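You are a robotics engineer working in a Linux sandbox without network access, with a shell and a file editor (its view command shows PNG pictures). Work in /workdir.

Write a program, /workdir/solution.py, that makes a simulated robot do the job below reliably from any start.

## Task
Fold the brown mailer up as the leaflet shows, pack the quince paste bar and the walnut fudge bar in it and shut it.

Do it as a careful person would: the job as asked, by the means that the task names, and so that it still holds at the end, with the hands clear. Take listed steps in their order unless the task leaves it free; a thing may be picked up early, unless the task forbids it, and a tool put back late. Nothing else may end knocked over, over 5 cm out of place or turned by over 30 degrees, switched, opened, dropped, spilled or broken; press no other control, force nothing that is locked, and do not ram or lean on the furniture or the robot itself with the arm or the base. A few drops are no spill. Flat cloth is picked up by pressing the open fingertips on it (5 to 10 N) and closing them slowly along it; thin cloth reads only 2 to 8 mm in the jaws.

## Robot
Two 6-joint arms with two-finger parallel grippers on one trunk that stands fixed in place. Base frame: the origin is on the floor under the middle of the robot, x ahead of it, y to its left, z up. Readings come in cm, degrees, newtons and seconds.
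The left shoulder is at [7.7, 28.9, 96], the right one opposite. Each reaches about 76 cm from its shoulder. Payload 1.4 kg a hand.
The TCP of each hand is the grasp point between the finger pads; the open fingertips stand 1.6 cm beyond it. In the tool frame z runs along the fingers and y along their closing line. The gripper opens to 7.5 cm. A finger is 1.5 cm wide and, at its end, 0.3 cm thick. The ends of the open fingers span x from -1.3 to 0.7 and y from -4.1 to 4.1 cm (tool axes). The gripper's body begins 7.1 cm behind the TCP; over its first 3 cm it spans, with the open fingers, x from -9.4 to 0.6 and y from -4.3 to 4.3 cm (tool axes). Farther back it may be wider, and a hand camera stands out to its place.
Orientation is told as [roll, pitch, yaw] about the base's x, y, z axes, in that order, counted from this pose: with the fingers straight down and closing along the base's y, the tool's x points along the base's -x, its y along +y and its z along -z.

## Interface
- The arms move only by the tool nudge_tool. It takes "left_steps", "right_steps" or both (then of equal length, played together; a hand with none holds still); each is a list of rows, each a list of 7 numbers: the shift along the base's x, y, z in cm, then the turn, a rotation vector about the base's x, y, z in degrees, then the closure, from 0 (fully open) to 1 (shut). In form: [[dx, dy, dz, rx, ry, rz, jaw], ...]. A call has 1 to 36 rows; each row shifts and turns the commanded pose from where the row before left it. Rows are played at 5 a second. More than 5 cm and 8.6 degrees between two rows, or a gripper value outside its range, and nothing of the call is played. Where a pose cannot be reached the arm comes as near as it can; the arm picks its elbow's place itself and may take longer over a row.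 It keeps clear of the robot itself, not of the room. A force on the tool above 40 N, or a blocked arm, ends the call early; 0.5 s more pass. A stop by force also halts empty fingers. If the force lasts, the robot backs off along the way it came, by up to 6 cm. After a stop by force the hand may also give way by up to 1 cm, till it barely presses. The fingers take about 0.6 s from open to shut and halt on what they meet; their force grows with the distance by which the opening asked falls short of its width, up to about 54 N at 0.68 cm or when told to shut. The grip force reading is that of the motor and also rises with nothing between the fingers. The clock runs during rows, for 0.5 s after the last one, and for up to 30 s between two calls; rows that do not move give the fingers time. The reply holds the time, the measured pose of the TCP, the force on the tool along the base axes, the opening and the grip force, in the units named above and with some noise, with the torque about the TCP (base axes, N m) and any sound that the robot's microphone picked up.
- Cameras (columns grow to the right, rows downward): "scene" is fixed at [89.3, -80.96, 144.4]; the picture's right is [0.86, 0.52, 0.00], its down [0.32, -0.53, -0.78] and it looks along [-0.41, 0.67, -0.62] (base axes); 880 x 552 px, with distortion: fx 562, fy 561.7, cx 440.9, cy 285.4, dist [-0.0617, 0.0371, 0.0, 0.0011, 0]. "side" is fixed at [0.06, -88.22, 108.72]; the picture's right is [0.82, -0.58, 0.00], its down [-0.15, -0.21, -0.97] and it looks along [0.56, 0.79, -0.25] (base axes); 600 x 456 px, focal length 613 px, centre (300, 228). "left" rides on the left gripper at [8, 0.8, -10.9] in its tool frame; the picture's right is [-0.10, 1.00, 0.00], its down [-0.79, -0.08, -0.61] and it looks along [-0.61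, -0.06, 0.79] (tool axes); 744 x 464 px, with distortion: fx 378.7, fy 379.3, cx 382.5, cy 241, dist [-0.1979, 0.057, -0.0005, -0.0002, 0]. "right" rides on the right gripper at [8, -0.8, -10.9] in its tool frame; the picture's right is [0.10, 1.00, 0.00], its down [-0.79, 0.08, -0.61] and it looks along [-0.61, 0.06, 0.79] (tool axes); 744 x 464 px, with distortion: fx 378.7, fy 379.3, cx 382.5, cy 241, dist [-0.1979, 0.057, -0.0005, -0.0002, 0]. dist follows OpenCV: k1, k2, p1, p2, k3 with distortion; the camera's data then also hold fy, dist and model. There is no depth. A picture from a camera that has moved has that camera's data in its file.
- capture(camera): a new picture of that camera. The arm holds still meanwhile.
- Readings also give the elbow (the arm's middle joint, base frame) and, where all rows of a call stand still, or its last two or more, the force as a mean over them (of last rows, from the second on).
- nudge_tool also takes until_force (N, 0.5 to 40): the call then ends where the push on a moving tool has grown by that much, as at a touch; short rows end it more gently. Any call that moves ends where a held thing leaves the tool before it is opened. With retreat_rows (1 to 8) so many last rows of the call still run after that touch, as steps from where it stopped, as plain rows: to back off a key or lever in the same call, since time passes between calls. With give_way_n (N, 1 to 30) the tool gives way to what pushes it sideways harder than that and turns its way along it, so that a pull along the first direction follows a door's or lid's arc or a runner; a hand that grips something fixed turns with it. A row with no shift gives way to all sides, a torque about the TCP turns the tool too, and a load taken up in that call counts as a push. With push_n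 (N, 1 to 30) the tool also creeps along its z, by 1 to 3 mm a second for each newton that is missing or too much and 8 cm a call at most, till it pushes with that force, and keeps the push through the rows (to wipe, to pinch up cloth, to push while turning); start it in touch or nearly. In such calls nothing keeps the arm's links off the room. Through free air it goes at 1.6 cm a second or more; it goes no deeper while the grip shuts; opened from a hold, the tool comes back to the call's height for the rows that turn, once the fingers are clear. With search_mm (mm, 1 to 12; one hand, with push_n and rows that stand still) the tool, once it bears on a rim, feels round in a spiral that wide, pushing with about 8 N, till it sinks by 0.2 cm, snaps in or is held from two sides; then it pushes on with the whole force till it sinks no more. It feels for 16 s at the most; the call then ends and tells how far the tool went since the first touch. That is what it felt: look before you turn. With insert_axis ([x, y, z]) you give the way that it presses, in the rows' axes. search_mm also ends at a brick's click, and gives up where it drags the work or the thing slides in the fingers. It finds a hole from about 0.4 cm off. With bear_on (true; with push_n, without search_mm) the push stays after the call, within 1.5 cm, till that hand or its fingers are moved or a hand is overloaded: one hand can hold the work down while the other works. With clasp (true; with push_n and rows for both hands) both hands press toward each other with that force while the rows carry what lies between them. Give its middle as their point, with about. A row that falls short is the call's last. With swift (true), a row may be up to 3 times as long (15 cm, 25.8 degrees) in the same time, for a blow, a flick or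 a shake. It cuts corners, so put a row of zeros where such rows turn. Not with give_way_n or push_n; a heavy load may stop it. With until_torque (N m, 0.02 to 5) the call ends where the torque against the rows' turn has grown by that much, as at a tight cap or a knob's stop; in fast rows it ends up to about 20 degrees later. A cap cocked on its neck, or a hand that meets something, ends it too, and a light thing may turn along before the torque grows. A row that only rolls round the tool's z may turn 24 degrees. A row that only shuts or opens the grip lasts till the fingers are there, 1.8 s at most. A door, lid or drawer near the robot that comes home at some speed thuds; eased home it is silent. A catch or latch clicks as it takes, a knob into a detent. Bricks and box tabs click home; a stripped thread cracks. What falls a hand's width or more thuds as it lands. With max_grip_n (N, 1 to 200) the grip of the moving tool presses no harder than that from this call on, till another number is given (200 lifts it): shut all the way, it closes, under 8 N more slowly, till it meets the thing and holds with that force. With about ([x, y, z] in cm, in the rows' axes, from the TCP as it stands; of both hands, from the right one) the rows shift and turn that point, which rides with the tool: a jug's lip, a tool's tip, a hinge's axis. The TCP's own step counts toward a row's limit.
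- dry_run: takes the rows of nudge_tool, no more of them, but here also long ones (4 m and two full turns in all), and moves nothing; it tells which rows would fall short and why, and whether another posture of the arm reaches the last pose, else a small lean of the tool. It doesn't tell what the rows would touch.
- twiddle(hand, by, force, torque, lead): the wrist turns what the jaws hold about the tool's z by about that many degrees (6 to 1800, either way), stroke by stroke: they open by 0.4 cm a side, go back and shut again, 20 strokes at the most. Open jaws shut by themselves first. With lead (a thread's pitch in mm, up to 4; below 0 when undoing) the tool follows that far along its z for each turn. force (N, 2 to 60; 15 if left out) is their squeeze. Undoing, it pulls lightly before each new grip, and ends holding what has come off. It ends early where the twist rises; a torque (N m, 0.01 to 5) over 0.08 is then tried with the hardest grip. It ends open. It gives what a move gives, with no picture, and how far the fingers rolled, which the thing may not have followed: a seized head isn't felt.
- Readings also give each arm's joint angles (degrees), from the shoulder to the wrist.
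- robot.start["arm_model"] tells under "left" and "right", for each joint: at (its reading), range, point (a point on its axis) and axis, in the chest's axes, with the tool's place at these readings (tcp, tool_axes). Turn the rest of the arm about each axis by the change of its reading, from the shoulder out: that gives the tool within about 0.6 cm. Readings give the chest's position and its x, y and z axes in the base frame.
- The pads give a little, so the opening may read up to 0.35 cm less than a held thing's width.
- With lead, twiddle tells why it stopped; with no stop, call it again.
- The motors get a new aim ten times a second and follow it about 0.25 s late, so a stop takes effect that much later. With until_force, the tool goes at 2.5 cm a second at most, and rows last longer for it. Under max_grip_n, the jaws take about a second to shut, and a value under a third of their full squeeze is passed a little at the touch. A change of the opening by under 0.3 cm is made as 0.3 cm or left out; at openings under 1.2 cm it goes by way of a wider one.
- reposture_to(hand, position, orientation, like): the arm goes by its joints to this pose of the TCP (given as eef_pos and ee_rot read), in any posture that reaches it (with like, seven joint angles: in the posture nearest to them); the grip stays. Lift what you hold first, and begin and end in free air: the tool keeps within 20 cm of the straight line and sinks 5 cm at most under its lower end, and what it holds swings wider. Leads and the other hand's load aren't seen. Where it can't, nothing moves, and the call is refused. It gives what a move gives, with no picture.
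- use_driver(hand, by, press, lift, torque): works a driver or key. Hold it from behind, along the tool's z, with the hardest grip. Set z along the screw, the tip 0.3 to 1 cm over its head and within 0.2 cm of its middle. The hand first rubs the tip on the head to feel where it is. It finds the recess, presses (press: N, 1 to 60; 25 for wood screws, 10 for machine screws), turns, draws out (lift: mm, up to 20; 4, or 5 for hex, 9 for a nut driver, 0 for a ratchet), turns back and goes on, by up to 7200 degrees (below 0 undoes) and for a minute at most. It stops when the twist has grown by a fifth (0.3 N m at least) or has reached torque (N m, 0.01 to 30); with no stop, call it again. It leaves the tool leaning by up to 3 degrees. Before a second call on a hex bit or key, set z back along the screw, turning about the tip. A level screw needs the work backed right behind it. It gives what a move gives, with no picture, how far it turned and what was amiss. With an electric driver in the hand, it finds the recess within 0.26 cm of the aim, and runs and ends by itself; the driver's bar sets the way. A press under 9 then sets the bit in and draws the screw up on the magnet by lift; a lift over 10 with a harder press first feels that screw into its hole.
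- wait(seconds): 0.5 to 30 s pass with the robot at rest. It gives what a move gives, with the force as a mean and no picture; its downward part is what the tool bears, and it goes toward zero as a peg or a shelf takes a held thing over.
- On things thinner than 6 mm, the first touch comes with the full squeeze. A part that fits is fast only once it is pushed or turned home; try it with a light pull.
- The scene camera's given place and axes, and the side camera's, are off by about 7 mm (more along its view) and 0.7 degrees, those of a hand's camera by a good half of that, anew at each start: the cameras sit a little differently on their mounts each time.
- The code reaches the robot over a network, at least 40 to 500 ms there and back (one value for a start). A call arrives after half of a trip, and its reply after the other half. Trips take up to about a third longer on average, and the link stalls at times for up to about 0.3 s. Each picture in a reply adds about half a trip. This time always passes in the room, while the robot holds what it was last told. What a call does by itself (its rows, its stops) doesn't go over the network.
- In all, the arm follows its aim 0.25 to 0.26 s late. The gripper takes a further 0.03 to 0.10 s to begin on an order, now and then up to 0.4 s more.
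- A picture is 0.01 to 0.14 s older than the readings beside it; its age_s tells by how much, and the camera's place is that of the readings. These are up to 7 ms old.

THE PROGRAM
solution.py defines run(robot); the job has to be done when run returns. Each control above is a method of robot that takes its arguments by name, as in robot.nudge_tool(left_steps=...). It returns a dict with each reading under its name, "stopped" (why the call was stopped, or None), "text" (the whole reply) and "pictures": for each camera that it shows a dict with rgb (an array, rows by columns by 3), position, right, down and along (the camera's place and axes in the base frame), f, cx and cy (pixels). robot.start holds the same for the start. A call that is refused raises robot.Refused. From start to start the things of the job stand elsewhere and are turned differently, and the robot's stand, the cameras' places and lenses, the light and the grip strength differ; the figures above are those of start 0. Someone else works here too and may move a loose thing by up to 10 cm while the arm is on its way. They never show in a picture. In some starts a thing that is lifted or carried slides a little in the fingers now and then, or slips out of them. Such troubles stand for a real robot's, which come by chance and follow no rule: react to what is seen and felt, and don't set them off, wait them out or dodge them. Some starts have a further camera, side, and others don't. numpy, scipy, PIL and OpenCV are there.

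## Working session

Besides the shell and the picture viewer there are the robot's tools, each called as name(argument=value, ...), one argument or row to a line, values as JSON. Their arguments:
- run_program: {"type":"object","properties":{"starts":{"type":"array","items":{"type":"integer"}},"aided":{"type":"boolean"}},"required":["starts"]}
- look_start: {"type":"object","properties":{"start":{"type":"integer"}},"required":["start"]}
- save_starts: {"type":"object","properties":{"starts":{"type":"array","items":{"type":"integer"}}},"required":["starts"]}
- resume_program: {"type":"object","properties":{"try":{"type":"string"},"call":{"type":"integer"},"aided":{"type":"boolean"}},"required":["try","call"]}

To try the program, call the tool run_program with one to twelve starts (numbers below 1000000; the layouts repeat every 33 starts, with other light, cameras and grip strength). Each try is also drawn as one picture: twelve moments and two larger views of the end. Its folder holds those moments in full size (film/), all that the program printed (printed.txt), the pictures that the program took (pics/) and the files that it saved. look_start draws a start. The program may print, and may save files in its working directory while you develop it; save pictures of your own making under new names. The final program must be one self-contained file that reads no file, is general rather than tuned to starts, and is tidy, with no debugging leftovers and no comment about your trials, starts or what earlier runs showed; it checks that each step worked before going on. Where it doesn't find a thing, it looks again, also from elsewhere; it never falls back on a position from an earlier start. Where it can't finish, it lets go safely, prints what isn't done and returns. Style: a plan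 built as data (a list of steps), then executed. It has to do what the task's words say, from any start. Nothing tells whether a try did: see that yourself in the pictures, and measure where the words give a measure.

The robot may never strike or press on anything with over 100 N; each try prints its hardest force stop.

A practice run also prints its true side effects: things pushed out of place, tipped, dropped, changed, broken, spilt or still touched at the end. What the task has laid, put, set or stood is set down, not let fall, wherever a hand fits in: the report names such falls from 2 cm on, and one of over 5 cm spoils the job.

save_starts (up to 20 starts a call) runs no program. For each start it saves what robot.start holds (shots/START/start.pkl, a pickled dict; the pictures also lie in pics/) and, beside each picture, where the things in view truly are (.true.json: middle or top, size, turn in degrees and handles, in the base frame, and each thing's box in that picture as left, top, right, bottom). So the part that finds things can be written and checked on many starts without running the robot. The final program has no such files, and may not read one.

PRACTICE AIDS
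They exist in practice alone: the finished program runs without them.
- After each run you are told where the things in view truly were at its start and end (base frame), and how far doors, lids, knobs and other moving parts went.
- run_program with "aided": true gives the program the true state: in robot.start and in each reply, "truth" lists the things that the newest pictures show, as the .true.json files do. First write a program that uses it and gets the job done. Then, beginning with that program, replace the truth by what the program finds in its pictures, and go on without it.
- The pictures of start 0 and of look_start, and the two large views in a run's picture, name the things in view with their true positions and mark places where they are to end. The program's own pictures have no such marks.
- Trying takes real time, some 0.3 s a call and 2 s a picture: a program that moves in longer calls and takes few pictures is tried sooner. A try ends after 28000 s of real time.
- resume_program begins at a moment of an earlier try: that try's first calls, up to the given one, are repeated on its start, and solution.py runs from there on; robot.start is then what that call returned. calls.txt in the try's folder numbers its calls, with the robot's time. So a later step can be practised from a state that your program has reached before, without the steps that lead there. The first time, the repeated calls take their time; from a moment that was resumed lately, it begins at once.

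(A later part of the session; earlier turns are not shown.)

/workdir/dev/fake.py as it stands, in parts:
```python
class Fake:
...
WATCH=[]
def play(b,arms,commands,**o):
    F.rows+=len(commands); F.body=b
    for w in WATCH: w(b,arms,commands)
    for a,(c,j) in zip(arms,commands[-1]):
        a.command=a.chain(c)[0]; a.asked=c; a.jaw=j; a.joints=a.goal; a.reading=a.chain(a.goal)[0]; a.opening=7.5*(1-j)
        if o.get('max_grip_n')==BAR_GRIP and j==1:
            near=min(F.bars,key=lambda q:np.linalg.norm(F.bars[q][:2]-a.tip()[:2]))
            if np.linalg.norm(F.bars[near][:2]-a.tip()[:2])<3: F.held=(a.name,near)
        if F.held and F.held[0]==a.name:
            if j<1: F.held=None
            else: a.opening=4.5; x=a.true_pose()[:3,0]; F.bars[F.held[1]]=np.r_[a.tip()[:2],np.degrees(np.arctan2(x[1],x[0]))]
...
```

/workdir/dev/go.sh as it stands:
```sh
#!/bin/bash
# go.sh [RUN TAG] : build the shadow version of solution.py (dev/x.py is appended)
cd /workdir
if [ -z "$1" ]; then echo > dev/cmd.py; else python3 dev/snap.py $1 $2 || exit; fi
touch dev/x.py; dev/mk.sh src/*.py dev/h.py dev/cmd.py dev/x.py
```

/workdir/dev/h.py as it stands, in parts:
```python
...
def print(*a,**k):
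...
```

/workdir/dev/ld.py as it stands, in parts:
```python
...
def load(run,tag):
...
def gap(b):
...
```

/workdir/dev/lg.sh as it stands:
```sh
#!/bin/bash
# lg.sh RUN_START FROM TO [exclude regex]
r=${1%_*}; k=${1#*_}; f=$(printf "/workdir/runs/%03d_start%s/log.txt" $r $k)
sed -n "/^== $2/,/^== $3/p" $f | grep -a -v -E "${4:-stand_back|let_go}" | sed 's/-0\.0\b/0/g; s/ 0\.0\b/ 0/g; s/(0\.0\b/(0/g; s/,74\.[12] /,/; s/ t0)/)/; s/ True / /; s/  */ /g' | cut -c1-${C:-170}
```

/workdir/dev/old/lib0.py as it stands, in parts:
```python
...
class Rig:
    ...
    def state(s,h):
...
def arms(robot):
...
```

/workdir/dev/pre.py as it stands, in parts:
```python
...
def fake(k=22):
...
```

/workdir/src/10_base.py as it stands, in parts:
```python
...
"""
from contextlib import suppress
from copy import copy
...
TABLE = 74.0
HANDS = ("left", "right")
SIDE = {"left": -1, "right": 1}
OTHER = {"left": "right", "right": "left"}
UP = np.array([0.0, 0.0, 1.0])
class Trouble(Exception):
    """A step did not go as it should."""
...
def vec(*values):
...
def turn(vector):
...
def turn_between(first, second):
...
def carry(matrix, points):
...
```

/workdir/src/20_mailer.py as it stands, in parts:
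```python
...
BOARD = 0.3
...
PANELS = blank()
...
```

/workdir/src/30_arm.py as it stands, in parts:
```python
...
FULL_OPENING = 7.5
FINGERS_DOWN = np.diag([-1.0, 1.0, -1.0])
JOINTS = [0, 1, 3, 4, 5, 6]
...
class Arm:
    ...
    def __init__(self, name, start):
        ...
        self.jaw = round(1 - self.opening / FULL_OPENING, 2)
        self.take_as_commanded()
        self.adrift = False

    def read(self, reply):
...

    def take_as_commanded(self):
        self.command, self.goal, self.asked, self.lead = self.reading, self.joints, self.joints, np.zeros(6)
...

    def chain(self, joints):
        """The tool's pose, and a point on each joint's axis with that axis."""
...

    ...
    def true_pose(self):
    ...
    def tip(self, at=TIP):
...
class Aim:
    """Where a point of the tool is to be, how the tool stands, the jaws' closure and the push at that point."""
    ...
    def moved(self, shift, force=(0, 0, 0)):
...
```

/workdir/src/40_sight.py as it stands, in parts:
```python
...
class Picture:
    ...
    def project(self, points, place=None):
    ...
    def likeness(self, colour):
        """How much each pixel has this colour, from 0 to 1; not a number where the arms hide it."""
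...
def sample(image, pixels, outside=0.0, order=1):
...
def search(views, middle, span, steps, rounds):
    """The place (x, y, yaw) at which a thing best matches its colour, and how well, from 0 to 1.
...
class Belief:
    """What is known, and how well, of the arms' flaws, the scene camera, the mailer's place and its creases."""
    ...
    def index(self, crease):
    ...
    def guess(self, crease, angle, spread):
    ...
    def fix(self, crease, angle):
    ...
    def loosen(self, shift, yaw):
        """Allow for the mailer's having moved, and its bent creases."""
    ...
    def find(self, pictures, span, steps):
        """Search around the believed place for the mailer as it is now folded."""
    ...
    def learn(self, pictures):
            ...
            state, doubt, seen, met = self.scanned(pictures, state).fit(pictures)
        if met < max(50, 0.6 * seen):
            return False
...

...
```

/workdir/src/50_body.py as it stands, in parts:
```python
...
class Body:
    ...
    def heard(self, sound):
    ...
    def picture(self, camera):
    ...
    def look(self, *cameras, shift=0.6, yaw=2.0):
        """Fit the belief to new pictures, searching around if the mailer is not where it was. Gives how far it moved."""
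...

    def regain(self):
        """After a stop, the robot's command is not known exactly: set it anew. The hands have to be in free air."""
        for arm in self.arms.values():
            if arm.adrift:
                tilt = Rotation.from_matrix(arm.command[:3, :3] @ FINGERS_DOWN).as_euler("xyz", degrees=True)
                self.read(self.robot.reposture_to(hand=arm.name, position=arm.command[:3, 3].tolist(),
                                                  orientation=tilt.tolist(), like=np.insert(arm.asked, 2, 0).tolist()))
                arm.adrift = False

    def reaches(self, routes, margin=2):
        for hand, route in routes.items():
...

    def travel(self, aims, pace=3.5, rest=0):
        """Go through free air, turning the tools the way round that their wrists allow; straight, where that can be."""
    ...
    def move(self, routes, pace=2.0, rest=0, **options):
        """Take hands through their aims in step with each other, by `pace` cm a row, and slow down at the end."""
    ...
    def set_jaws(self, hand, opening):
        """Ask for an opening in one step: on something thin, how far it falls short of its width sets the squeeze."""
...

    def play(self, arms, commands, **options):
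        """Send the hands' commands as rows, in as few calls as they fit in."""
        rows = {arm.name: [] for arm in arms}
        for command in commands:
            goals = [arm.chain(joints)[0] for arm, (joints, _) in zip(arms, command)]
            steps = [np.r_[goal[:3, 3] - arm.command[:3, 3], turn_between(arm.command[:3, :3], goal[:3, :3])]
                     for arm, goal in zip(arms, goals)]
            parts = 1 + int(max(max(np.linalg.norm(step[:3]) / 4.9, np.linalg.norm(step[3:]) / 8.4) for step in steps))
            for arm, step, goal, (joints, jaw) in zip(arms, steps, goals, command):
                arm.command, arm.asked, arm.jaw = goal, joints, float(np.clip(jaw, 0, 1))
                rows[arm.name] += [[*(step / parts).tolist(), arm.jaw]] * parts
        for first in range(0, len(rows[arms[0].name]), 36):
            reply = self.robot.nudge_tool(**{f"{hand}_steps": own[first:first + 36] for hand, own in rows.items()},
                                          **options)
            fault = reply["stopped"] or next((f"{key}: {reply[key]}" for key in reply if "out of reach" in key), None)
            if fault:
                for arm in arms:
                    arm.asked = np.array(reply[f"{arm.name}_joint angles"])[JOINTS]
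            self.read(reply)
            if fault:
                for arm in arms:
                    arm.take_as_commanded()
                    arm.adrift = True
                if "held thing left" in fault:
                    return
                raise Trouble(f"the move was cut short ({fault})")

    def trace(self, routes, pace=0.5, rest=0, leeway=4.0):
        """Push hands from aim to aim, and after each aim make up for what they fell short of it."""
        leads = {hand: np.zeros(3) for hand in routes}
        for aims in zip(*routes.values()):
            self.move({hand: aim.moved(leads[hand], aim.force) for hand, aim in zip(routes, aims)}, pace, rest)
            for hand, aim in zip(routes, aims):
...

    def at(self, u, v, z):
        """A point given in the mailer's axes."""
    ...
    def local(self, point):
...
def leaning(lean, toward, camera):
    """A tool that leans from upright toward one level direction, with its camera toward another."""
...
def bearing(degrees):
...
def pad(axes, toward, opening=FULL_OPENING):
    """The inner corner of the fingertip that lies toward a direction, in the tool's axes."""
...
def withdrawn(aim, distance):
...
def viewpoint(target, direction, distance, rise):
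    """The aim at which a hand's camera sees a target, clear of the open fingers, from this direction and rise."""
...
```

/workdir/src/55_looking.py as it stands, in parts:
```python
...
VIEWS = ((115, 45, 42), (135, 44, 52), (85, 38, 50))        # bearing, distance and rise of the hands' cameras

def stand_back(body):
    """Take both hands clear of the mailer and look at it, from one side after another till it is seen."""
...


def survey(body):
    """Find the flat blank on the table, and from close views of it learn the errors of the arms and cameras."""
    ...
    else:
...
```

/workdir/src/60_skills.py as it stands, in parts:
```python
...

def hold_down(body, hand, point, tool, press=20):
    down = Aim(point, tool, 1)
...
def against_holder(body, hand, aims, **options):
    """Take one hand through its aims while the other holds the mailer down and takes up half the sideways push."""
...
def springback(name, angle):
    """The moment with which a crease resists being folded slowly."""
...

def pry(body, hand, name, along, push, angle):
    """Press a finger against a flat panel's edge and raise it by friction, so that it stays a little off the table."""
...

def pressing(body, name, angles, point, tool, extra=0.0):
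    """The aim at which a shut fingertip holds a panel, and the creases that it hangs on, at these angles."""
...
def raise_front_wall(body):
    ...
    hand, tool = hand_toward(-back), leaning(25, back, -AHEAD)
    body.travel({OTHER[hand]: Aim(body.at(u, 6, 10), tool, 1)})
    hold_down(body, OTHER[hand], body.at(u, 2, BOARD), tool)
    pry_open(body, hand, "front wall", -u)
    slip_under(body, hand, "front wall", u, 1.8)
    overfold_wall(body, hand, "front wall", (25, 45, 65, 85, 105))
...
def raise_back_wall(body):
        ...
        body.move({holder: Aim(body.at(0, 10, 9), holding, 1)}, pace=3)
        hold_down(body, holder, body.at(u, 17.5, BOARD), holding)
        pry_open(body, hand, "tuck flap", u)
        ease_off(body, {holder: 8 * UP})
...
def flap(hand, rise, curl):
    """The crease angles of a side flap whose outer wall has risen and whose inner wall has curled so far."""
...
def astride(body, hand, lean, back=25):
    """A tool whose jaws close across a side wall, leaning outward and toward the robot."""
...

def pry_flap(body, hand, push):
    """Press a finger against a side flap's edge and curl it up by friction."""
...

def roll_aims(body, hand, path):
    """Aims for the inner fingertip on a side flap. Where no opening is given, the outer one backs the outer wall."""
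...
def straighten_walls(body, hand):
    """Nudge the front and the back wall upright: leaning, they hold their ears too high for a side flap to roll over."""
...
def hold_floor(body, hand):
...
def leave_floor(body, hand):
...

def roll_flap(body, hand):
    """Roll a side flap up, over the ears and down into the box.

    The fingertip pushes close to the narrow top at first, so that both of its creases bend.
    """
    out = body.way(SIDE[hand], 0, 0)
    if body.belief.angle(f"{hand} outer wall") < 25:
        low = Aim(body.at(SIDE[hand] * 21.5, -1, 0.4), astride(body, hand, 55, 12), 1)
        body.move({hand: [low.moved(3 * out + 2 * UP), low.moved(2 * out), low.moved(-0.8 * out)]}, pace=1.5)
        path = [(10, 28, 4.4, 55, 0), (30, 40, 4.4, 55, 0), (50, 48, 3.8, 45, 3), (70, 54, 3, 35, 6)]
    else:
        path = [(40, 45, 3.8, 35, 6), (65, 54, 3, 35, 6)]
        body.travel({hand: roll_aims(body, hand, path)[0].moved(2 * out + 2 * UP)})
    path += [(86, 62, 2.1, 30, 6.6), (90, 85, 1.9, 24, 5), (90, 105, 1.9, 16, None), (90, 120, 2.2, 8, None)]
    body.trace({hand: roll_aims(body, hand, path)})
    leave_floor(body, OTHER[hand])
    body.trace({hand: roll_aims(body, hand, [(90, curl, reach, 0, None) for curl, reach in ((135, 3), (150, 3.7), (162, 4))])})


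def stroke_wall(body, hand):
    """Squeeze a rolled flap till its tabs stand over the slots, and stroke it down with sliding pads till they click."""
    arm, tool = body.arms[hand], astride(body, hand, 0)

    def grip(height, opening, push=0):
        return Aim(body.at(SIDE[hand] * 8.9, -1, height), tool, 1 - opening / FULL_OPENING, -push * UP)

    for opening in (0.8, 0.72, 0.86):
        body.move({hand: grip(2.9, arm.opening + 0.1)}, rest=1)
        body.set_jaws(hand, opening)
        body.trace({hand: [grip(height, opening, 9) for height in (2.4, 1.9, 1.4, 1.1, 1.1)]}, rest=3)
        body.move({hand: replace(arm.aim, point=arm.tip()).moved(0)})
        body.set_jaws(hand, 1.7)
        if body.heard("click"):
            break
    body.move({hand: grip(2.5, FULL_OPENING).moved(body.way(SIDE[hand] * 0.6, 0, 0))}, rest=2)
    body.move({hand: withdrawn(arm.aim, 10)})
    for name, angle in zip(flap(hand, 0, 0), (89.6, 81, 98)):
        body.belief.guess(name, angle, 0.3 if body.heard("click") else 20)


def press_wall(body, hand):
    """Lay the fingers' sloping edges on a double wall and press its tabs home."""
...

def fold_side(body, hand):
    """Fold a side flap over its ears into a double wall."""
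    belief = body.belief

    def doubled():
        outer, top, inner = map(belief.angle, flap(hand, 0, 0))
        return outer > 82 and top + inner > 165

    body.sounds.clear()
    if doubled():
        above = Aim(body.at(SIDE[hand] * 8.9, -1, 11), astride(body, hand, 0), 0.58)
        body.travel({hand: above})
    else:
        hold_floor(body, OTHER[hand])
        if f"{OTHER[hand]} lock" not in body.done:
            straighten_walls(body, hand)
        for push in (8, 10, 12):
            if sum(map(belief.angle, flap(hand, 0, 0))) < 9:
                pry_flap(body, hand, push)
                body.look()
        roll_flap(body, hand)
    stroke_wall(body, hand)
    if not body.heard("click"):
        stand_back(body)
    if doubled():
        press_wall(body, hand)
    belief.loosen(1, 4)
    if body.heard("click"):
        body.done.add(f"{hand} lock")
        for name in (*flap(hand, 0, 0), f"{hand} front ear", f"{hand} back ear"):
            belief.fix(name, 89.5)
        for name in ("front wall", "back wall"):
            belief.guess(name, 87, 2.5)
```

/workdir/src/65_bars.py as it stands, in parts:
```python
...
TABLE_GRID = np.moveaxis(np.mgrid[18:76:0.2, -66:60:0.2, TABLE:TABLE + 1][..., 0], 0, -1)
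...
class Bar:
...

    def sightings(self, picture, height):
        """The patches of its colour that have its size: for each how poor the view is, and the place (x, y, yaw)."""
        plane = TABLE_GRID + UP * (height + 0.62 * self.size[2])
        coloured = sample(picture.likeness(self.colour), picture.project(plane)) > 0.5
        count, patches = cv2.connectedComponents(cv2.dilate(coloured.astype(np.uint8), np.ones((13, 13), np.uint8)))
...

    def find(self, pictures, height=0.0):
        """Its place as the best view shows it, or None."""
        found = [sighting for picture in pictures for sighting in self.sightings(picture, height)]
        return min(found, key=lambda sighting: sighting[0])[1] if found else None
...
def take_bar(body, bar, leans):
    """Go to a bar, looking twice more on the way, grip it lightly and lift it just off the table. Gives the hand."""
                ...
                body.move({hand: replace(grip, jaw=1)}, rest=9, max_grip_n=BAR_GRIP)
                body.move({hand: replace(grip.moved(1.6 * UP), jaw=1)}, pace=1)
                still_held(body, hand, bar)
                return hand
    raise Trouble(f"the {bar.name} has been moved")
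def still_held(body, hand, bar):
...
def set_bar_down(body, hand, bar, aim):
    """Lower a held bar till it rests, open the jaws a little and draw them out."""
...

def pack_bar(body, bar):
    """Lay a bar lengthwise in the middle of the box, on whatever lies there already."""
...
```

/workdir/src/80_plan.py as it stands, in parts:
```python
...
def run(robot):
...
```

View /workdir/view/s.jpg

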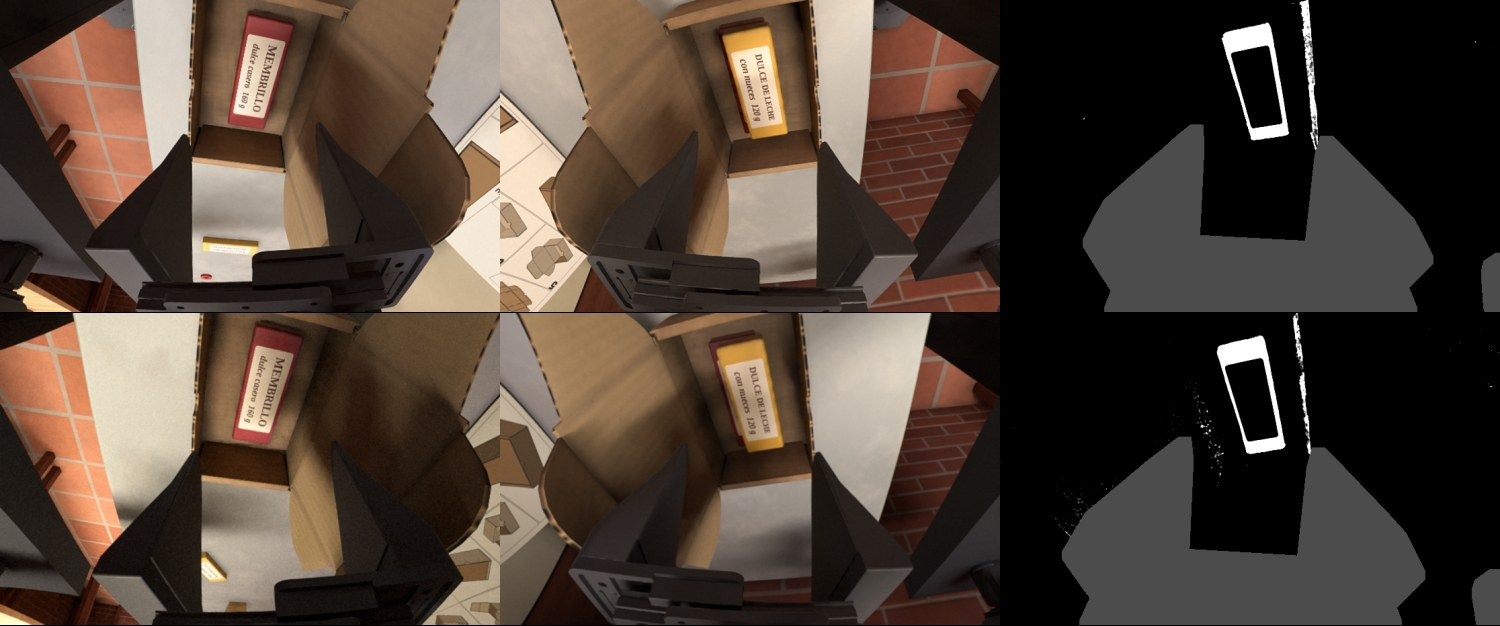

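```bash
cd /workdir && dev/lg.sh 62_15 6.1 6.2 | cut -c1-175;  dev/lg.sh 62_22 6.1 7.1 | cut -c1-175; dev/lg.sh 62_15 5.1 6.1 | grep -a -E "look|==" | cut -c1-150; for s in 0 10 21; do dev/lg.sh 62_$s 6.1 7.1 | grep -a squeeze | tail -n 4 | cut -c1-175; done
```

```text
== 6.1 stand both walls upright call 204 t338 M(35.7,6.1,y-177) err(0.2 0.3 0.8) 
 205 squeeze_walls l(3.4 -16.0 10.6) r(3.6 26.5 9.1)e(0.6 1.0 -1.5) 
 206 squeeze_walls l(3.2 -9.1 4.7) r(3.4 10.5 3.4)e(0.4 1.0 -1.2) 
 207 squeeze_walls l(3.2 -6.9 4.6) r(3.1 8.0 3.5)e(0.1 1.1 -1.5) fwall=72 bwall=66 M(36.0,5.9,74.3 y-177 t1)
stand both walls upright: the right hand has strayed from its way
 look#18 217 slr 639/803 err(0.2 0.4 0.4) | 
== 6.2 stand both walls upright call 217 t364 M(35.8,5.4,y-175) err(0.2 0.4 0.4) 
== 6.1 stand both walls upright call 161 t272 M(39.2,-9.3,y0) err(-0.2 -0.2 0.2) 
 162 squeeze_walls r(-3.0 -18.2 10.4)e(0 -1.2 0.1) l(-3.4 25.5 10.4) 
 163 squeeze_walls r(-3.4 -11.0 4.2)e(-0.4 -1.1 -0.1) l(-2.9 9.4 4.9) 
 164 squeeze_walls r(-3.6 -8.1 4.6)e(-0.6 -1.2 -0.3) l(-3.0 7.0 4.7) fwall=70 bwall=70 M(39.3,-10.0,y1)
 165 squeeze_walls r(-3.0 -5.9 4.9) l(-3.0 5.9 4.7) fwall=84 bwall=96 M(39.2,-8.9,y0)
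 166 squeeze_walls r(-3.2 -4.2 5.0) l(-3.0 4.0 5.6)e(0 -0.5 0.6) fwall=103 bwall=113
 167 squeeze_walls r(-3.0 -3.6 4.6) l(-2.9 3.2 5.1)e(0.1 -0.4 0.5) fwall=111 bwall=124
 168 squeeze_walls r(-2.9 -2.8 4.1) l(-2.9 2.4 4.4) fwall=122 bwall=135
 169 squeeze_walls r(-2.9 -1.9 3.4)F(1 -3 7) l(-2.9 2.0 4.0)F(-1 4 10) fwall=137 bwall=140 lid=-2 Lfear=-2 Lbear=-7 Rfear=-2 Rbear=-7
 170 squeeze_walls r(-2.9 -1.7 3.1)F(2 -6 13) l(-3.0 1.7 3.6)e(0 0 0.5)F(-2 10 20) fwall=142 bwall=145 lid=-9 Lfear=-9 Lbear=-18 Rfear=-9 Rbear=-18
 171 squeeze_walls r(-2.9 -1.6 3.0)F(1 -5 12) l(-3.0 1.5 3.5)F(-2 10 21) fwall=143 bwall=148 lid=-13 Lfear=-14 Lbear=-26 Rfear=-14 Rbear=-26
 172 squeeze_walls r(-2.9 -1.6 3.0)F(2 -2 9) l(-3.0 1.5 3.4)F(-2 8 21) lid=-14 Lfear=-15 Lbear=-30 Rfear=-15 Rbear=-30
 174 squeeze_walls r(-3.3 -8.6 4.6)e(-0.3 -1.0 0.3) l(-3.2 7.8 4.1) fwall=85 bwall=88 lid=-3 Lfear=-5 Lbear=-17 Rfear=-5 Rbear=-17
 175 squeeze_walls l(-3.2 16.7 7.1) r(-3.2 -17.6 7.6)e(-0.2 -1.0 0.3) 
 look#17 179 slr 859/1028 err(-0.3 -0.1 0.2) lid=-6/-3 Lfear=-8/-5 | 
== 7.1 turn the mailer to face the robot call 179 t310 M(39.1,-8.8,y0) err(-0.3 -0.1 0.2) lid=-6/-3 Lfear=-8/-5
== 5.1 raise the back wall call 149 t232 M(35.7,5.9,y-177) err(0.3 0.3 0.5) 
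 look#14 167 slr False 159/267 err(0.3 0.3 0.5) | 
 look#15 167 slr False 27/196 err(7.3 -0.2 -28.7) | 
 look#16 177 slr 631/800 err(0.2 0.3 0.7) | 
== 5.2 raise the back wall call 177 t278 M(35.7,6.1,y-177) err(0.2 0.3 0.7) 
 look#17 204 slr 608/776 err(0.2 0.3 0.8) | 
== 6.1 stand both walls upright call 204 t338 M(35.7,6.1,y-177) err(0.2 0.3 0.8) 
 292 squeeze_walls r(-3.0 -1.6 3.0)F(1 -7 14) l(-3.0 1.7 3.4)F(-3 13 19) fwall=145 bwall=147 lid=-18 Lfear=-19 Lbear=-24 Rfear=-19 Rbear=-24
 293 squeeze_walls r(-2.9 -1.6 2.9)F(1 -3 11) l(-3.0 1.7 3.3)F(-2 14 21) bwall=149 lid=-20 Lfear=-21 Lbear=-29 Rfear=-21 Rbear=-29
 295 squeeze_walls r(-3.1 -7.7 4.3) l(-3.2 8.0 4.3) fwall=87 bwall=88 lid=-9 Lfear=-10 Lbear=-19 Rfear=-10 Rbear=-19 M(42.8,-9.0,y0)
 296 squeeze_walls l(-3.5 17.0 7.1)e(-0.5 0.4 -0.2) r(-3.0 -16.6 7.3) 
 269 squeeze_walls r(-2.8 -1.6 3.0)F(1 -2 9) l(-3.0 1.6 3.4)F(-1 12 21) bwall=148 lid=-15 Lfear=-9 Lbear=-28 Rfear=-9 Rbear=-28
 270 squeeze_walls r(-2.8 -1.6 3.0)F(4 -2 8) l(-3.0 1.5 3.3)F(-2 10 20) lid=-17 tuck=12 Lbear=-32 Rbear=-32
 272 squeeze_walls r(-3.0 -7.6 4.3) l(-3.2 7.8 4.0) fwall=84 bwall=89 lid=-6 Lfear=-1 Lbear=-20 Rfear=-1 Rbear=-20
 273 squeeze_walls l(-3.2 16.7 7.0) r(-2.9 -16.7 7.3) 
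 218 squeeze_walls l(2.6 -1.7 3.0)F(-2 -9 15) r(2.9 1.7 3.5)F(3 10 21) fwall=148 bwall=147 lid=-21 tuck=31 Lfear=-25 Lbear=-24 Rfear=-25 Rbear=-24
 219 squeeze_walls l(2.6 -1.7 2.9)F(-3 -6 12) r(2.9 1.6 3.4)F(2 11 21) bwall=149 lid=-24 tuck=28 Lfear=-29 Lbear=-29 Rfear=-29 Rbear=-29
 221 squeeze_walls l(2.9 -7.8 4.2) r(3.6 9.0 4.0)e(0.6 1.4 -0.3) fwall=90 bwall=88 lid=-12 tuck=36 Lfear=-17 Lbear=-20 Rfear=-17 Rbear=-20
 222 squeeze_walls l(3.0 -16.7 7.3) r(3.6 17.7 7.1)e(0.6 1.1 -0.3) 
```

```bash
cd /workdir && grep -a -E "stand_back|EXTRA|^==" runs/062_start15/log.txt | sed -n '8,40p' | sed -E 's/([lr])\([^)]*\)/\1/g' | cut -c1-130; for s in 0 8 10 21 22; do echo -n "$s: "; grep -a "stand_back" runs/062_start$s/log.txt | grep -a -o -E "[lr]\([^)]*\)e\([^)]*\)" | sed -E 's/\([^)]*\)e/ /' | tr '\n' ' ' | cut -c1-330; echo; done
```

```text
  76 stand_back l r 
== 4.1 raise the front wall call 79 t112 M(38.5,9.1,74.2 y179 t0) err 
  EXTRA 91 nudge_tool {'left hand out of reach, approached as far as the arm can': 'row 1 (row 1: the arm would meet the other arm
  EXTRA 98 nudge_tool {'left hand out of reach, approached as far as the arm can': 'row 13 (row 13: joint 4 at its end (1 is at th
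  98 stand_back l r 
  99 stand_back l r 
== 4.2 raise the front wall call 104 t155 M(36.8,7.3,74.2 y-179 t0) err fwall=0/10
  EXTRA 116 nudge_tool {'left hand out of reach, approached as far as the arm can': 'row 1 (row 1: the arm would meet the other ar
  123 stand_back le(-1.7 7.8 2.0) re(1.9 1.4 -5.6) 
== 4.3 raise the front wall call 128 t193 M(35.7,5.9,74.2 y-177 t0) err 
  146 stand_back l r 
== 5.1 raise the back wall call 149 t232 M(35.7,5.9,74.2 y-177 t0) err 
  174 stand_back l re(0.5 1.0 -1.4) 
== 5.2 raise the back wall call 177 t278 M(35.7,6.1,74.2 y-177 t0) err 
  EXTRA 182 nudge_tool {'the right forearm leant on something, up to 4 N': ''} None
  EXTRA 183 nudge_tool {'the right forearm leant on something, up to 4 N': ''} None
  201 stand_back l re(0.6 1.1 -1.3) 
== 6.1 stand both walls upright call 204 t338 M(35.7,6.1,74.1 y-177 t0) err 
  214 stand_back l re(0.6 1.1 -1.3) 
== 6.2 stand both walls upright call 217 t364 M(35.8,5.4,74.1 y-175 t0) err 
  227 stand_back l re(0.5 1.0 -1.3) 
== 6.3 stand both walls upright call 230 t388 M(35.9,4.8,74.1 y-174 t0) err 
  240 stand_back l re(0.6 0.9 -1.4) 
0: l (-0.4 0.5 -0.3) l (-0.3 0.4 -0.4) r (-0.3 0.3 -0.6) l (-0.3 0.4 0.2) l (-0.1 0.3 0.4) r (-0.4 0.0 -0.5) r (0.1 -0.4 -0.4) l (-0.6 -0.2 0.5) l (-0.6 -0.0 0.1) r (0.6 -0.5 -0.4) l (-0.7 0.1 0.3) l (-0.6 -0.5 -0.9) r (-5.7 5.3 6.2) r (-5.9 5.8 6.6) 

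8: l (0.0 0.7 0.2) r (-0.2 0.3 -0.8) l (0.1 0.7 -0.0) r (-0.2 0.2 -0.7) l (-0.0 0.8 0.1) r (-0.3 0.2 -0.9) 

10: l (-5.1 -0.8 -1.5) r (0.9 -1.6 -0.8) l (-2.3 2.5 -6.3) r (0.3 0.9 1.7) l (0.8 -7.4 1.3) r (-2.6 -4.1 -7.8) 

21: l (-0.7 8.6 1.4) r (2.1 0.9 -7.0) r (0.1 -0.7 -0.1) r (0.8 1.4 -0.7) r (0.8 1.4 -0.6) r (0.7 1.2 -0.4) r (1.7 -0.4 -0.6) r (1.4 -0.8 -0.5) r (1.3 -0.7 -0.4) r (1.5 -0.7 -0.4) r (1.4 -0.8 -0.3) r (0.3 -0.6 -0.6) 

22: r (-0.4 -1.1 0.0) r (-0.5 -1.1 0.1) r (-0.5 -1.0 0.0) r (0.8 -1.1 -0.3) r (1.3 -0.9 -0.3) r (1.1 -0.6 -0.0) r (1.1 -0.5 0.0) r (0.2 -0.3 -0.6) 
```

```bash
cd /workdir && python3 - <<'E'
import re
def sub(f,a,b,n=1):
    s=open(f).read(); assert s.count(a)>=1,(f,a); open(f,'w').write(s.replace(a,b) if n==0 else s.replace(a,b,n))
def cut(f,start,end,new):
    s=open(f).read(); i=s.index(start); j=s.index(end,i) if end else len(s); open(f,'w').write(s[:i]+new+s[j:])
# ---- arm / body
sub('src/10_base.py','from contextlib import suppress','import re\nfrom contextlib import suppress')
sub('src/30_arm.py','''        self.take_as_commanded()
        self.adrift = False
''','''        self.command, self.asked = self.reading, self.joints
        self.aim_here()
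''')
cut('src/30_arm.py','    def take_as_commanded','    def chain','''    def aim_here(self):
        self.goal, self.lead = self.joints, np.zeros(6)
        self.aim = Aim(self.tip(), self.true_pose()[:3, :3], self.jaw)

''')
cut('src/50_body.py','    def regain','    def reaches','''    def regain(self):
        """A stop or a row that falls short shifts the robot's command: set it anew. The hands must be in free air."""
        for arm in self.arms.values():
            if np.linalg.norm(arm.tip(arm.aim.at) - arm.aim.point) > 0.6:
                tilt = Rotation.from_matrix(arm.command[:3, :3] @ FINGERS_DOWN).as_euler("xyz", degrees=True)
                self.read(self.robot.reposture_to(hand=arm.name, position=arm.command[:3, 3].tolist(),
                                                  orientation=tilt.tolist(), like=np.insert(arm.asked, 2, 0).tolist()))

''')
cut('src/50_body.py','    def play','    def trace','''    def play(self, arms, commands, **options):
        """Send the hands' commands as rows, in as few calls as they fit in."""
        rows, states = {f"{arm.name}_steps": [] for arm in arms}, []
        for command in commands:
            goals = [arm.chain(joints)[0] for arm, (joints, _) in zip(arms, command)]
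            steps = [np.r_[goal[:3, 3] - arm.command[:3, 3], turn_between(arm.command[:3, :3], goal[:3, :3])]
                     for arm, goal in zip(arms, goals)]
            parts = 1 + int(max(max(np.linalg.norm(step[:3]) / 4.9, np.linalg.norm(step[3:]) / 8.4) for step in steps))
            for arm, step, goal, (joints, jaw) in zip(arms, steps, goals, command):
                arm.command, arm.asked, arm.jaw = goal, joints, float(np.clip(jaw, 0, 1))
                rows[f"{arm.name}_steps"] += [[*(step / parts).tolist(), arm.jaw]] * parts
            states += [[(arm.command, arm.asked) for arm in arms]] * parts
        for first in range(0, len(states), 36):
            reply = self.robot.nudge_tool(**{key: own[first:first + 36] for key, own in rows.items()}, **options)
            short = next((reply[key] for key in reply if "out of reach" in key), None)
            if reply["stopped"] or short:
                self.take_stop(arms, reply, short and states[first + int(re.search(r"\\d+", short)[0]) - 1])
                if "held thing left" in str(reply["stopped"]):
                    return
                raise Trouble(f"the move was cut short ({reply['stopped'] or short})")
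            self.read(reply)

    def take_stop(self, arms, reply, last_row):
        """A row that falls short stays the command; after any other stop, the command is where the hands are."""
        for i, arm in enumerate(arms):
            arm.asked = last_row[i][1] if last_row else np.array(reply[f"{arm.name}_joint angles"])[JOINTS]
        self.read(reply)
        for i, arm in enumerate(arms):
            arm.command = last_row[i][0] if last_row else arm.reading
            arm.aim_here()

''')
sub('src/40_sight.py','if met < max(50, 0.6 * seen):','if met < max(50, 0.52 * seen):')
cut('src/55_looking.py','def stand_back','def survey','''def watching(body, hand, side, distance, rise):
    """The aim from which a hand's camera overlooks the mailer."""
    middle, way = np.clip(body.at(0, 0, 3), (40, -10, 0), (47, 10, 100)), bearing(-SIDE[hand] * side)
    return viewpoint(middle + 4 * way, way, distance, rise)


def stand_back(body):
    """Take both hands clear of the mailer and look at it, from one side after another till it is seen."""
    for view in VIEWS:
        with suppress(Trouble):
            body.travel({hand: watching(body, hand, *view) for hand in HANDS}, rest=1)
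            body.regain()
            return body.look()
    raise Trouble("the mailer is not to be seen")


''')
# ---- pry
f='src/60_skills.py'
cut(f,'def pry(body','def pressing','''def pry(body, hand, creases, edge, push, angle):
    """Press a finger against a flat panel's edge and raise it by friction, so slowly that its creases give."""
    name, arm = creases[-1], body.arms[hand]
    panel, out = PANELS[name], body.way(*PANELS[name].out)

    def aim(now):
        place = body.panel(name, dict.fromkeys(creases, now / len(creases)))
        tool = leaning(15 - now / 3, out, np.cross(out, UP) * -np.sign(out[1]))
        force = UP * (1 + 2 * springback(name, min(now / len(creases), 13)) / panel.reach) - push * panel.out
        return Aim(carry(place, edge), tool, 0.55, place[:3, :3] @ force, pad(tool, out, 0.45 * FULL_OPENING))

    touch, lift = aim(0).moved(0), 0
    body.travel({hand: touch.moved(1.5 * out + 7 * UP)})
    body.move({hand: touch.moved(1.2 * out + 0.7 * UP)}, pace=3)
    route = [touch.moved(1.2 * out, -2 * UP), touch.moved(0, -2 * UP - 5 * out), touch.moved(0, -2 * UP - push * out)]
    against_holder(body, hand, route, pace=0.5)
    for step, now in enumerate(np.linspace(0, angle, 7)):
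        goal = aim(now)
        against_holder(body, hand, [goal.moved(lift * UP, goal.force)], pace=0.15, rest=8 * (step in (3, 6)))
        if (goal.point - arm.tip(goal.at)) @ out > 1.8:
            break
        lift = np.clip(lift + 0.5 * (goal.point - arm.tip(goal.at))[2], -1, 1.2)
    here = replace(arm.aim, point=arm.tip(touch.at))
    against_holder(body, hand, [here.moved(0.5 * out), here.moved(2 * out), here.moved(4.5 * out + 6 * UP)], pace=1.5)
    for crease in creases:
        body.belief.guess(crease, 11, 6)


def pry_open(body, hand, creases, edge, push, angle=32):
    """Pry a flat panel up, a little harder each time, till a fingertip fits under its edge."""
    for more in (0, 0, 1.5, 3):
        if sum(map(body.belief.angle, creases)) < 8.5:
            pry(body, hand, creases, edge, push + more, angle)
            body.look()
    if sum(map(body.belief.angle, creases)) < 6:
        raise Trouble(f"the {creases[-1]} does not come off the table")


''')
sub(f,'''    body.travel({OTHER[hand]: Aim(body.at(u, 6, 10), tool, 1)})
    hold_down(body, OTHER[hand], body.at(u, 2, BOARD), tool)
    pry_open(body, hand, "front wall", -u)
''','''    body.travel({OTHER[hand]: Aim(body.at(u, 5, 10), tool, 1)})
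    hold_down(body, OTHER[hand], body.at(u, 1, BOARD), tool)
    pry_open(body, hand, ["front wall"], vec(u, -11.78, 0.1), 11)
''')
sub(f,'''pry_open(body, hand, "tuck flap", u)''','''pry_open(body, hand, ["tuck flap"], vec(u, 28.22, 0.1), 11)''')
sub(f,'hold_down(body, holder, body.at(u, 17.5, BOARD), holding)','hold_down(body, holder, body.at(u, 16.5, BOARD), holding)')
sub(f,'def hold_down(body, hand, point, tool, press=20):','def hold_down(body, hand, point, tool, press=18):')
cut(f,'def pry_flap','def roll_aims','')
cut(f,'def roll_flap','def press_wall','''def roll_flap(body, hand):
    """Roll a side flap up, over the ears and down into the box.

    The fingertip pushes close to the narrow top at first, so that both of its creases bend.
    """
    out = body.way(SIDE[hand], 0, 0)
    outer, top, inner = map(body.belief.angle, flap(hand, 0, 0))
    if outer < 25:
        low = Aim(body.at(SIDE[hand] * 21.5, -1, 0.4), astride(body, hand, 55, 12), 1)
        body.travel({hand: low.moved(4 * out + 6 * UP)})
        body.move({hand: [low.moved(3 * out + 2 * UP), low.moved(2 * out), low.moved(-0.8 * out)]}, pace=1.5)
        path = [(10, 28, 4.4, 55, 0), (30, 40, 4.4, 55, 0), (50, 48, 3.8, 45, 3), (70, 54, 3, 35, 6)]
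    else:
        path = [(outer - 10, top + inner - 10, 3, 35, 6.6), (max(outer, 70), max(top + inner, 54), 2.6, 33, 6.6)]
        body.travel({hand: roll_aims(body, hand, path)[0].moved(4 * UP + 2 * out)})
    path += [step for step in ((86, 62, 2.1, 30, 6.6), (90, 85, 1.9, 24, 5), (90, 105, 1.9, 16, None))
             if step[1] > top + inner]
    for name, angle, spread in zip(flap(hand, 0, 0), (70, 60, 80), (20, 3, 40)):
        body.belief.guess(name, angle, spread)
    body.trace({hand: roll_aims(body, hand, path + [(90, 120, 2.2, 8, None)])})
    leave_floor(body, OTHER[hand])
    body.trace({hand: roll_aims(body, hand, [(90, *step, 0, None) for step in ((135, 3), (149, 4), (156, 5.2))])})


def across_wall(body, hand, height, opening, push=0):
    """The aim at which the outer finger lies against a side wall and the other is inside the box."""
    middle = min(9, 9.6 - opening / 2)
    return Aim(body.at(SIDE[hand] * middle, -1, height), astride(body, hand, 0), 1 - opening / FULL_OPENING, -push * UP)


def close_wall(body, hand):
    """Squeeze a rolled flap low down, till its tabs have slid over the floor to their slots."""
    arm, out = body.arms[hand], body.way(SIDE[hand], 0, 0)
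    body.move({hand: across_wall(body, hand, 1.3, arm.opening + 0.2)})
    body.move({hand: across_wall(body, hand, 1.3, 0.6)}, pace=0.4, rest=4, max_grip_n=200)
    if arm.opening > 1:
        body.set_jaws(hand, 0.1)
    if not 0.7 < arm.opening < 1.25:
        raise Trouble(f"the {hand} side wall does not close")
    body.belief.state[Belief.PLACE] += out * (out @ (arm.tip() - arm.aim.point))
    for name, angle in zip(flap(hand, 0, 0), (89.6, 75, 104)):
        body.belief.guess(name, angle, 3)


def stroke_wall(body, hand):
    """Stroke a doubled wall down till its tabs click. The grip is sought at which the pads just slide."""
    arm, opening = body.arms[hand], 0.8
    for _ in range(5):
        body.set_jaws(hand, 1.7)
        if body.heard("click"):
            break
        body.move({hand: across_wall(body, hand, 2.9, 1.7)}, rest=1)
        body.set_jaws(hand, opening)
        for push in (14, 18, 22, 25):
            body.move({hand: across_wall(body, hand, 2.9, opening, push)}, rest=3)
            slid = arm.tip()[2] < TABLE + 1.7
            if slid or body.heard("click"):
                break
        body.move({hand: replace(arm.aim, point=arm.tip()).moved(0)})
        opening += -0.04 if slid else 0.03
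    body.move({hand: replace(across_wall(body, hand, 2.5, 0), jaw=0.3)}, rest=2)
    body.move({hand: withdrawn(arm.aim, 10)})


''')
cut(f,'def fold_side',None,'''def fold_side(body, hand):
    """Fold a side flap over its ears into a double wall."""
    belief, creases = body.belief, list(flap(hand, 0, 0))

    def doubled():
        outer, top, inner = map(belief.angle, creases)
        return outer > 82 and top + inner > 160

    body.sounds.clear()
    if doubled():
        body.travel({hand: across_wall(body, hand, 11, 4.4).moved(body.way(SIDE[hand] * 0.8, -4, 0))})
        body.move({hand: across_wall(body, hand, 1.3, 4.4).moved(body.way(SIDE[hand] * 0.8, 0, 0))})
    else:
        hold_floor(body, OTHER[hand])
        if f"{OTHER[hand]} lock" not in body.done:
            straighten_walls(body, hand)
        if belief.angle(creases[0]) < 25:
            pry_open(body, hand, creases[1:], vec(SIDE[hand] * 22, 0, 0.1), 8, 42)
        roll_flap(body, hand)
    close_wall(body, hand)
    stroke_wall(body, hand)
    if not body.heard("click"):
        stand_back(body)
    if doubled():
        press_wall(body, hand)
    belief.loosen(1, 4)
    if body.heard("click"):
        body.done.add(f"{hand} lock")
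        for name in (*creases, f"{hand} front ear", f"{hand} back ear"):
            belief.fix(name, 89.5)
        for name in ("front wall", "back wall"):
            belief.guess(name, 87, 2.5)
''')
# ---- bars
f='src/65_bars.py'
sub(f,'def sightings(self, picture, height):','def sightings(self, picture, height, area):')
sub(f,'coloured = sample(picture.likeness(self.colour), picture.project(plane)) > 0.5','coloured = area & (sample(picture.likeness(self.colour), picture.project(plane)) > 0.5)')
sub(f,'''    def find(self, pictures, height=0.0):
        """Its place as the best view shows it, or None."""
        found = [sighting for picture in pictures for sighting in self.sightings(picture, height)]''','''    def find(self, pictures, height=0.0, area=True):
        """Its place as the best view shows it, or None."""
        found = [sighting for picture in pictures for sighting in self.sightings(picture, height, area)]''')
sub(f,'''                body.move({hand: replace(grip.moved(1.6 * UP), jaw=1)}, pace=1)
''','''                body.move({hand: replace(grip.moved(1.6 * UP), jaw=1)}, pace=1)
                body.bars[bar] = None
''')
cut(f,'def pack_bar',None,'''def seen_in_box(body, bar, hand):
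    """Look down into the box for a bar."""
    body.travel({hand: viewpoint(body.at(0, -2, 2), body.way(SIDE[hand] * 0.95, -0.3, 0), 28, 62)}, rest=1)
    floor = (abs(body.local(TABLE_GRID)[..., :2]) < (8.4, 4.6)).all(-1)
    if bar.find([body.picture(hand)], bar.shelf, floor) is not None:
        body.done.add(bar)
    return bar in body.done


def pack_bar(body, bar):
    """Lay a bar lengthwise in the middle of the box, on whatever lies there already."""
    if body.bars[bar] is None:
        if seen_in_box(body, bar, "left"):
            return
        stand_back(body)
    hand = take_bar(body, bar, [20])

    def holding(u, v, z):
        out = body.way(SIDE[hand], 0, 0)
        return Aim(body.at(SIDE[hand] * u, v, z), turn(body.way(11, 0, 0)) @ leaning(20, out, out), 1)

    body.travel({hand: holding(22, -3, 2.5), OTHER[hand]: watching(body, OTHER[hand], *VIEWS[0])}, pace=2)
    body.look(OTHER[hand])
    still_held(body, hand, bar)
    body.move({hand: [holding(20, -1.5, 8.5), holding(0, -1.5, 8.5)]}, pace=2)
    still_held(body, hand, bar)
    body.move({hand: holding(0, -0.6, 6)}, pace=1)
    set_bar_down(body, hand, bar, holding(0, -0.2, bar.shelf + 0.55))
    body.move({hand: body.arms[hand].aim.moved(body.way(SIDE[hand] * 3, -2, 4))})
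    seen_in_box(body, bar, hand)
''')
E
cat dev/dry.py; cat dev/clr.py | head -50; grep -n "adrift\|take_as_commanded" src/*.py dev/*.py | cut -c1-80
```

```text
#!/usr/bin/env python3
"""dry.py [starts] : run src on a kinematic fake (python errors, unreachable aims, clearance of travel)"""
import sys,pickle,glob,json,os,io,contextlib,traceback
exec(open('/workdir/dev/pre.py').read())
exec(open('/workdir/dev/fake.py').read())
for k in (sys.argv[1:] or ['22']):
    F=Fake(int(k)); out=io.StringIO()
    try:
        with contextlib.redirect_stdout(out): run(F)
        print(k,F.rows//5,'s',F.looks,'looks',' | '.join(out.getvalue().splitlines())[:int(os.environ.get('W',400))])
    except Exception: print(k,'\n'.join(out.getvalue().splitlines()[-2:])); print(''.join(traceback.format_exc().splitlines(1)[-10:]))
#!/usr/bin/env python3
"""clr.py starts: worst clearance of each free-air move (by call site)"""
import sys,os,io,contextlib,traceback
exec(open('/workdir/dev/pre.py').read())
exec(open('/workdir/dev/fake.py').read())
from scipy.spatial import ConvexHull
from functools import lru_cache
@lru_cache(None)
def hulls(opening):
    parts=hand_parts(opening)[:4]+[block((0,9.5),(-1,1),(-10,-13)),block((6.5,10),(-2.2,2.2),(-9.5,-13.5)),block((0,-12),(-4.5,4.5),(-17,-27))]
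    pts=[]
    for p in parts:
        sh=np.linspace(0,1,5)[:,None,None,None]; pts.append((p[:,None]*sh+p*(1-sh)).reshape(-1,3))
    return [ConvexHull(p).equations for p in parts],np.unique(np.vstack(pts).round(1),axis=0)
SURF={}
for n,p in PANELS.items():
    poly=p.rim[:,:2].astype(np.float32); lo,hi=poly.min(0),poly.max(0)
    g=[(x,y,.15) for x in np.arange(lo[0],hi[0],1.5) for y in np.arange(lo[1],hi[1],1.5) if cv2.pointPolygonTest(poly,(float(x),float(y)),False)>0]
    SURF[n]=np.vstack([p.rim[::2]]+([np.array(g)] if g else []))
def dist(T,opening,pts):
    q=carry(np.linalg.inv(T),pts)
    return np.min([(q@e[:,:3].T+e[:,3]).max(1) for e in hulls(opening)[0]],0)
WORST={}
def watch(b,arms,commands):
    st=[f for f in traceback.extract_stack() if f.filename=='<string>']
    names=[f.name for f in st]
    if 'travel' not in names and not os.environ.get('ALL'): return
    site=[f for f in st if f.name not in('watch','play','move','travel','trace','against_holder')][-1]
    acts=[f.name for f in st if f.name not in('<module>','run','carry_out','watch','play','move','travel')]
    key=(F.goal,site.name,site.lineno)
    P=b.belief.poses(); pts={n:carry(P[n],SURF[n]) for n in PANELS}
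    for bar,pl in F.bars.items():
        if not(F.held and F.held[1]==bar) and bar not in b.done: pts[bar.name[:6]]=bar.rim(pl)+(0,0,TABLE+1.8)
    allp=np.vstack(list(pts.values())); own=np.concatenate([[n]*len(p) for n,p in pts.items()])
    for i,c in enumerate(commands):
        T={h:(a.true_pose(),round(a.opening,0)) for h,a in b.arms.items()}
        for a,(j,jaw) in zip(arms,c): T[a.name]=(a.chain(j)[0],round(7.5*(1-jaw),0))
        for a in arms:
            t,op=T[a.name]; d=dist(t,op,allp); w=carry(t,hulls(op)[1]); o={own[d.argmin()]:d.min()-.15,'table':w[:,2].min()-74}
            o['robot']=np.maximum(w[:,0]-13,w[:,2]-89).min(); o['hand']=dist(*T[OTHER[a.name]],w).min()-1
            for k,v in o.items():
                if v<float(os.environ.get('LIM',1.5)):
                    kk=key+(a.name[0],k)
                    if kk not in WORST or v<WORST[kk][0]: WORST[kk]=(v,F.k,i,len(commands))
WATCH.append(watch)
_co=carry_out
def carry_out(b,st): F.goal=st.goal; return _co(b,st)
for k in sys.argv[1:]:
    F=Fake(int(k)); F.k=k
    with contextlib.redirect_stdout(io.StringIO()): run(F)
```

```bash
cd /workdir && sed -i 's/a.opening=7.5\*(1-j)$/a.opening=7.5*(1-j); a.opening=.88 if .55<a.opening<.88 else a.opening/' dev/fake.py && cat > dev/gap.py <<'E'
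#!/usr/bin/env python3
"""gap.py starts: least gap between the two arms' COMMANDED poses, by call site (robot refuses below ~1); also the largest command offset"""
import sys,os,io,contextlib,traceback
exec(open('/workdir/dev/pre.py').read())
exec(open('/workdir/dev/fake.py').read())
from scipy.spatial import cKDTree
def cmd_points(a,j,jaw):
    q=copy(a); q.joints=j; q.reading=a.chain(j)[0]; q.flaws=0*a.flaws; q.opening=7.5*(1-jaw); return np.vstack(q.parts(True))
W={}
def watch(b,arms,commands):
    st=[f for f in traceback.extract_stack() if f.filename=='<string>']
    site=[f for f in st if f.name not in('watch','play','move','travel','trace','against_holder')][-1]
    for c in commands[::-4]:
        T={h:(a.asked,a.jaw) for h,a in b.arms.items()}
        for a,x in zip(arms,c): T[a.name]=x
        L,R=(cmd_points(b.arms[h],*T[h]) for h in HANDS)
        g=cKDTree(L).query(R,distance_upper_bound=6)[0].min(); k=(F.goal[:22],site.name,site.lineno)
        if g<W.get(k,(float(os.environ.get('LIM',3)),))[0]: W[k]=(round(g,1),F.k)
WATCH.append(watch)
_co=carry_out
def carry_out(b,st): F.goal=st.goal; return _co(b,st)
for k in sys.argv[1:]:
    F=Fake(int(k)); F.k=k
    with contextlib.redirect_stdout(io.StringIO()): run(F)
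for k,v in W.items(): print(*k,*v)
E
time python3 dev/dry.py 22 8 10 && (time python3 dev/gap.py 22 8 15) && python3 dev/clr.py 22 8
```

```text
22 623 s 100 looks The mailer is folded, packed and shut.
8 623 s 100 looks The mailer is folded, packed and shut.
10 658 s 105 looks clear the walnut fudge bar out of the way: the walnut fudge bar had to be drawn nearer first | The mailer is folded, packed and shut.
raise the front wall pry 1057 2.1 8
fold the left ears in fold_ear 1240 2.4 22
fold the right ears in fold_ear 1240 2.4 22
shut the lid tuck_in 1711 1.3 22
shut the lid tuck_in 1714 1.8 15
clear the quince paste bar out of the way clear_bar 1574 l table 1.5 start 22 row 12/13
fold and lock the right side wall press_wall 1376 r right wing 1.5 start 8 row 9/17
fold and lock the left side wall press_wall 1376 l left wing 1.3 start 22 row 9/17
pack the quince paste bar seen_in_box 1581 l tuck flap 1.5 start 22 row 4/6
pack the walnut fudge bar seen_in_box 1581 r tuck flap 1.5 start 8 row 4/6
real	0m11.633s
user	0m11.643s
sys	0m0.091s

real	0m18.765s
user	0m18.728s
sys	0m0.076s
```

```bash
cd /workdir && sed -i 's/viewpoint(body.at(0, -2, 2), body.way/viewpoint(body.at(0, -3, 2), body.way/' src/65_bars.py && : > dev/x.py
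dev/go.sh && python3 -c "import ast;ast.parse(open('/workdir/solution.py').read())"
```

```text
(no output)
```

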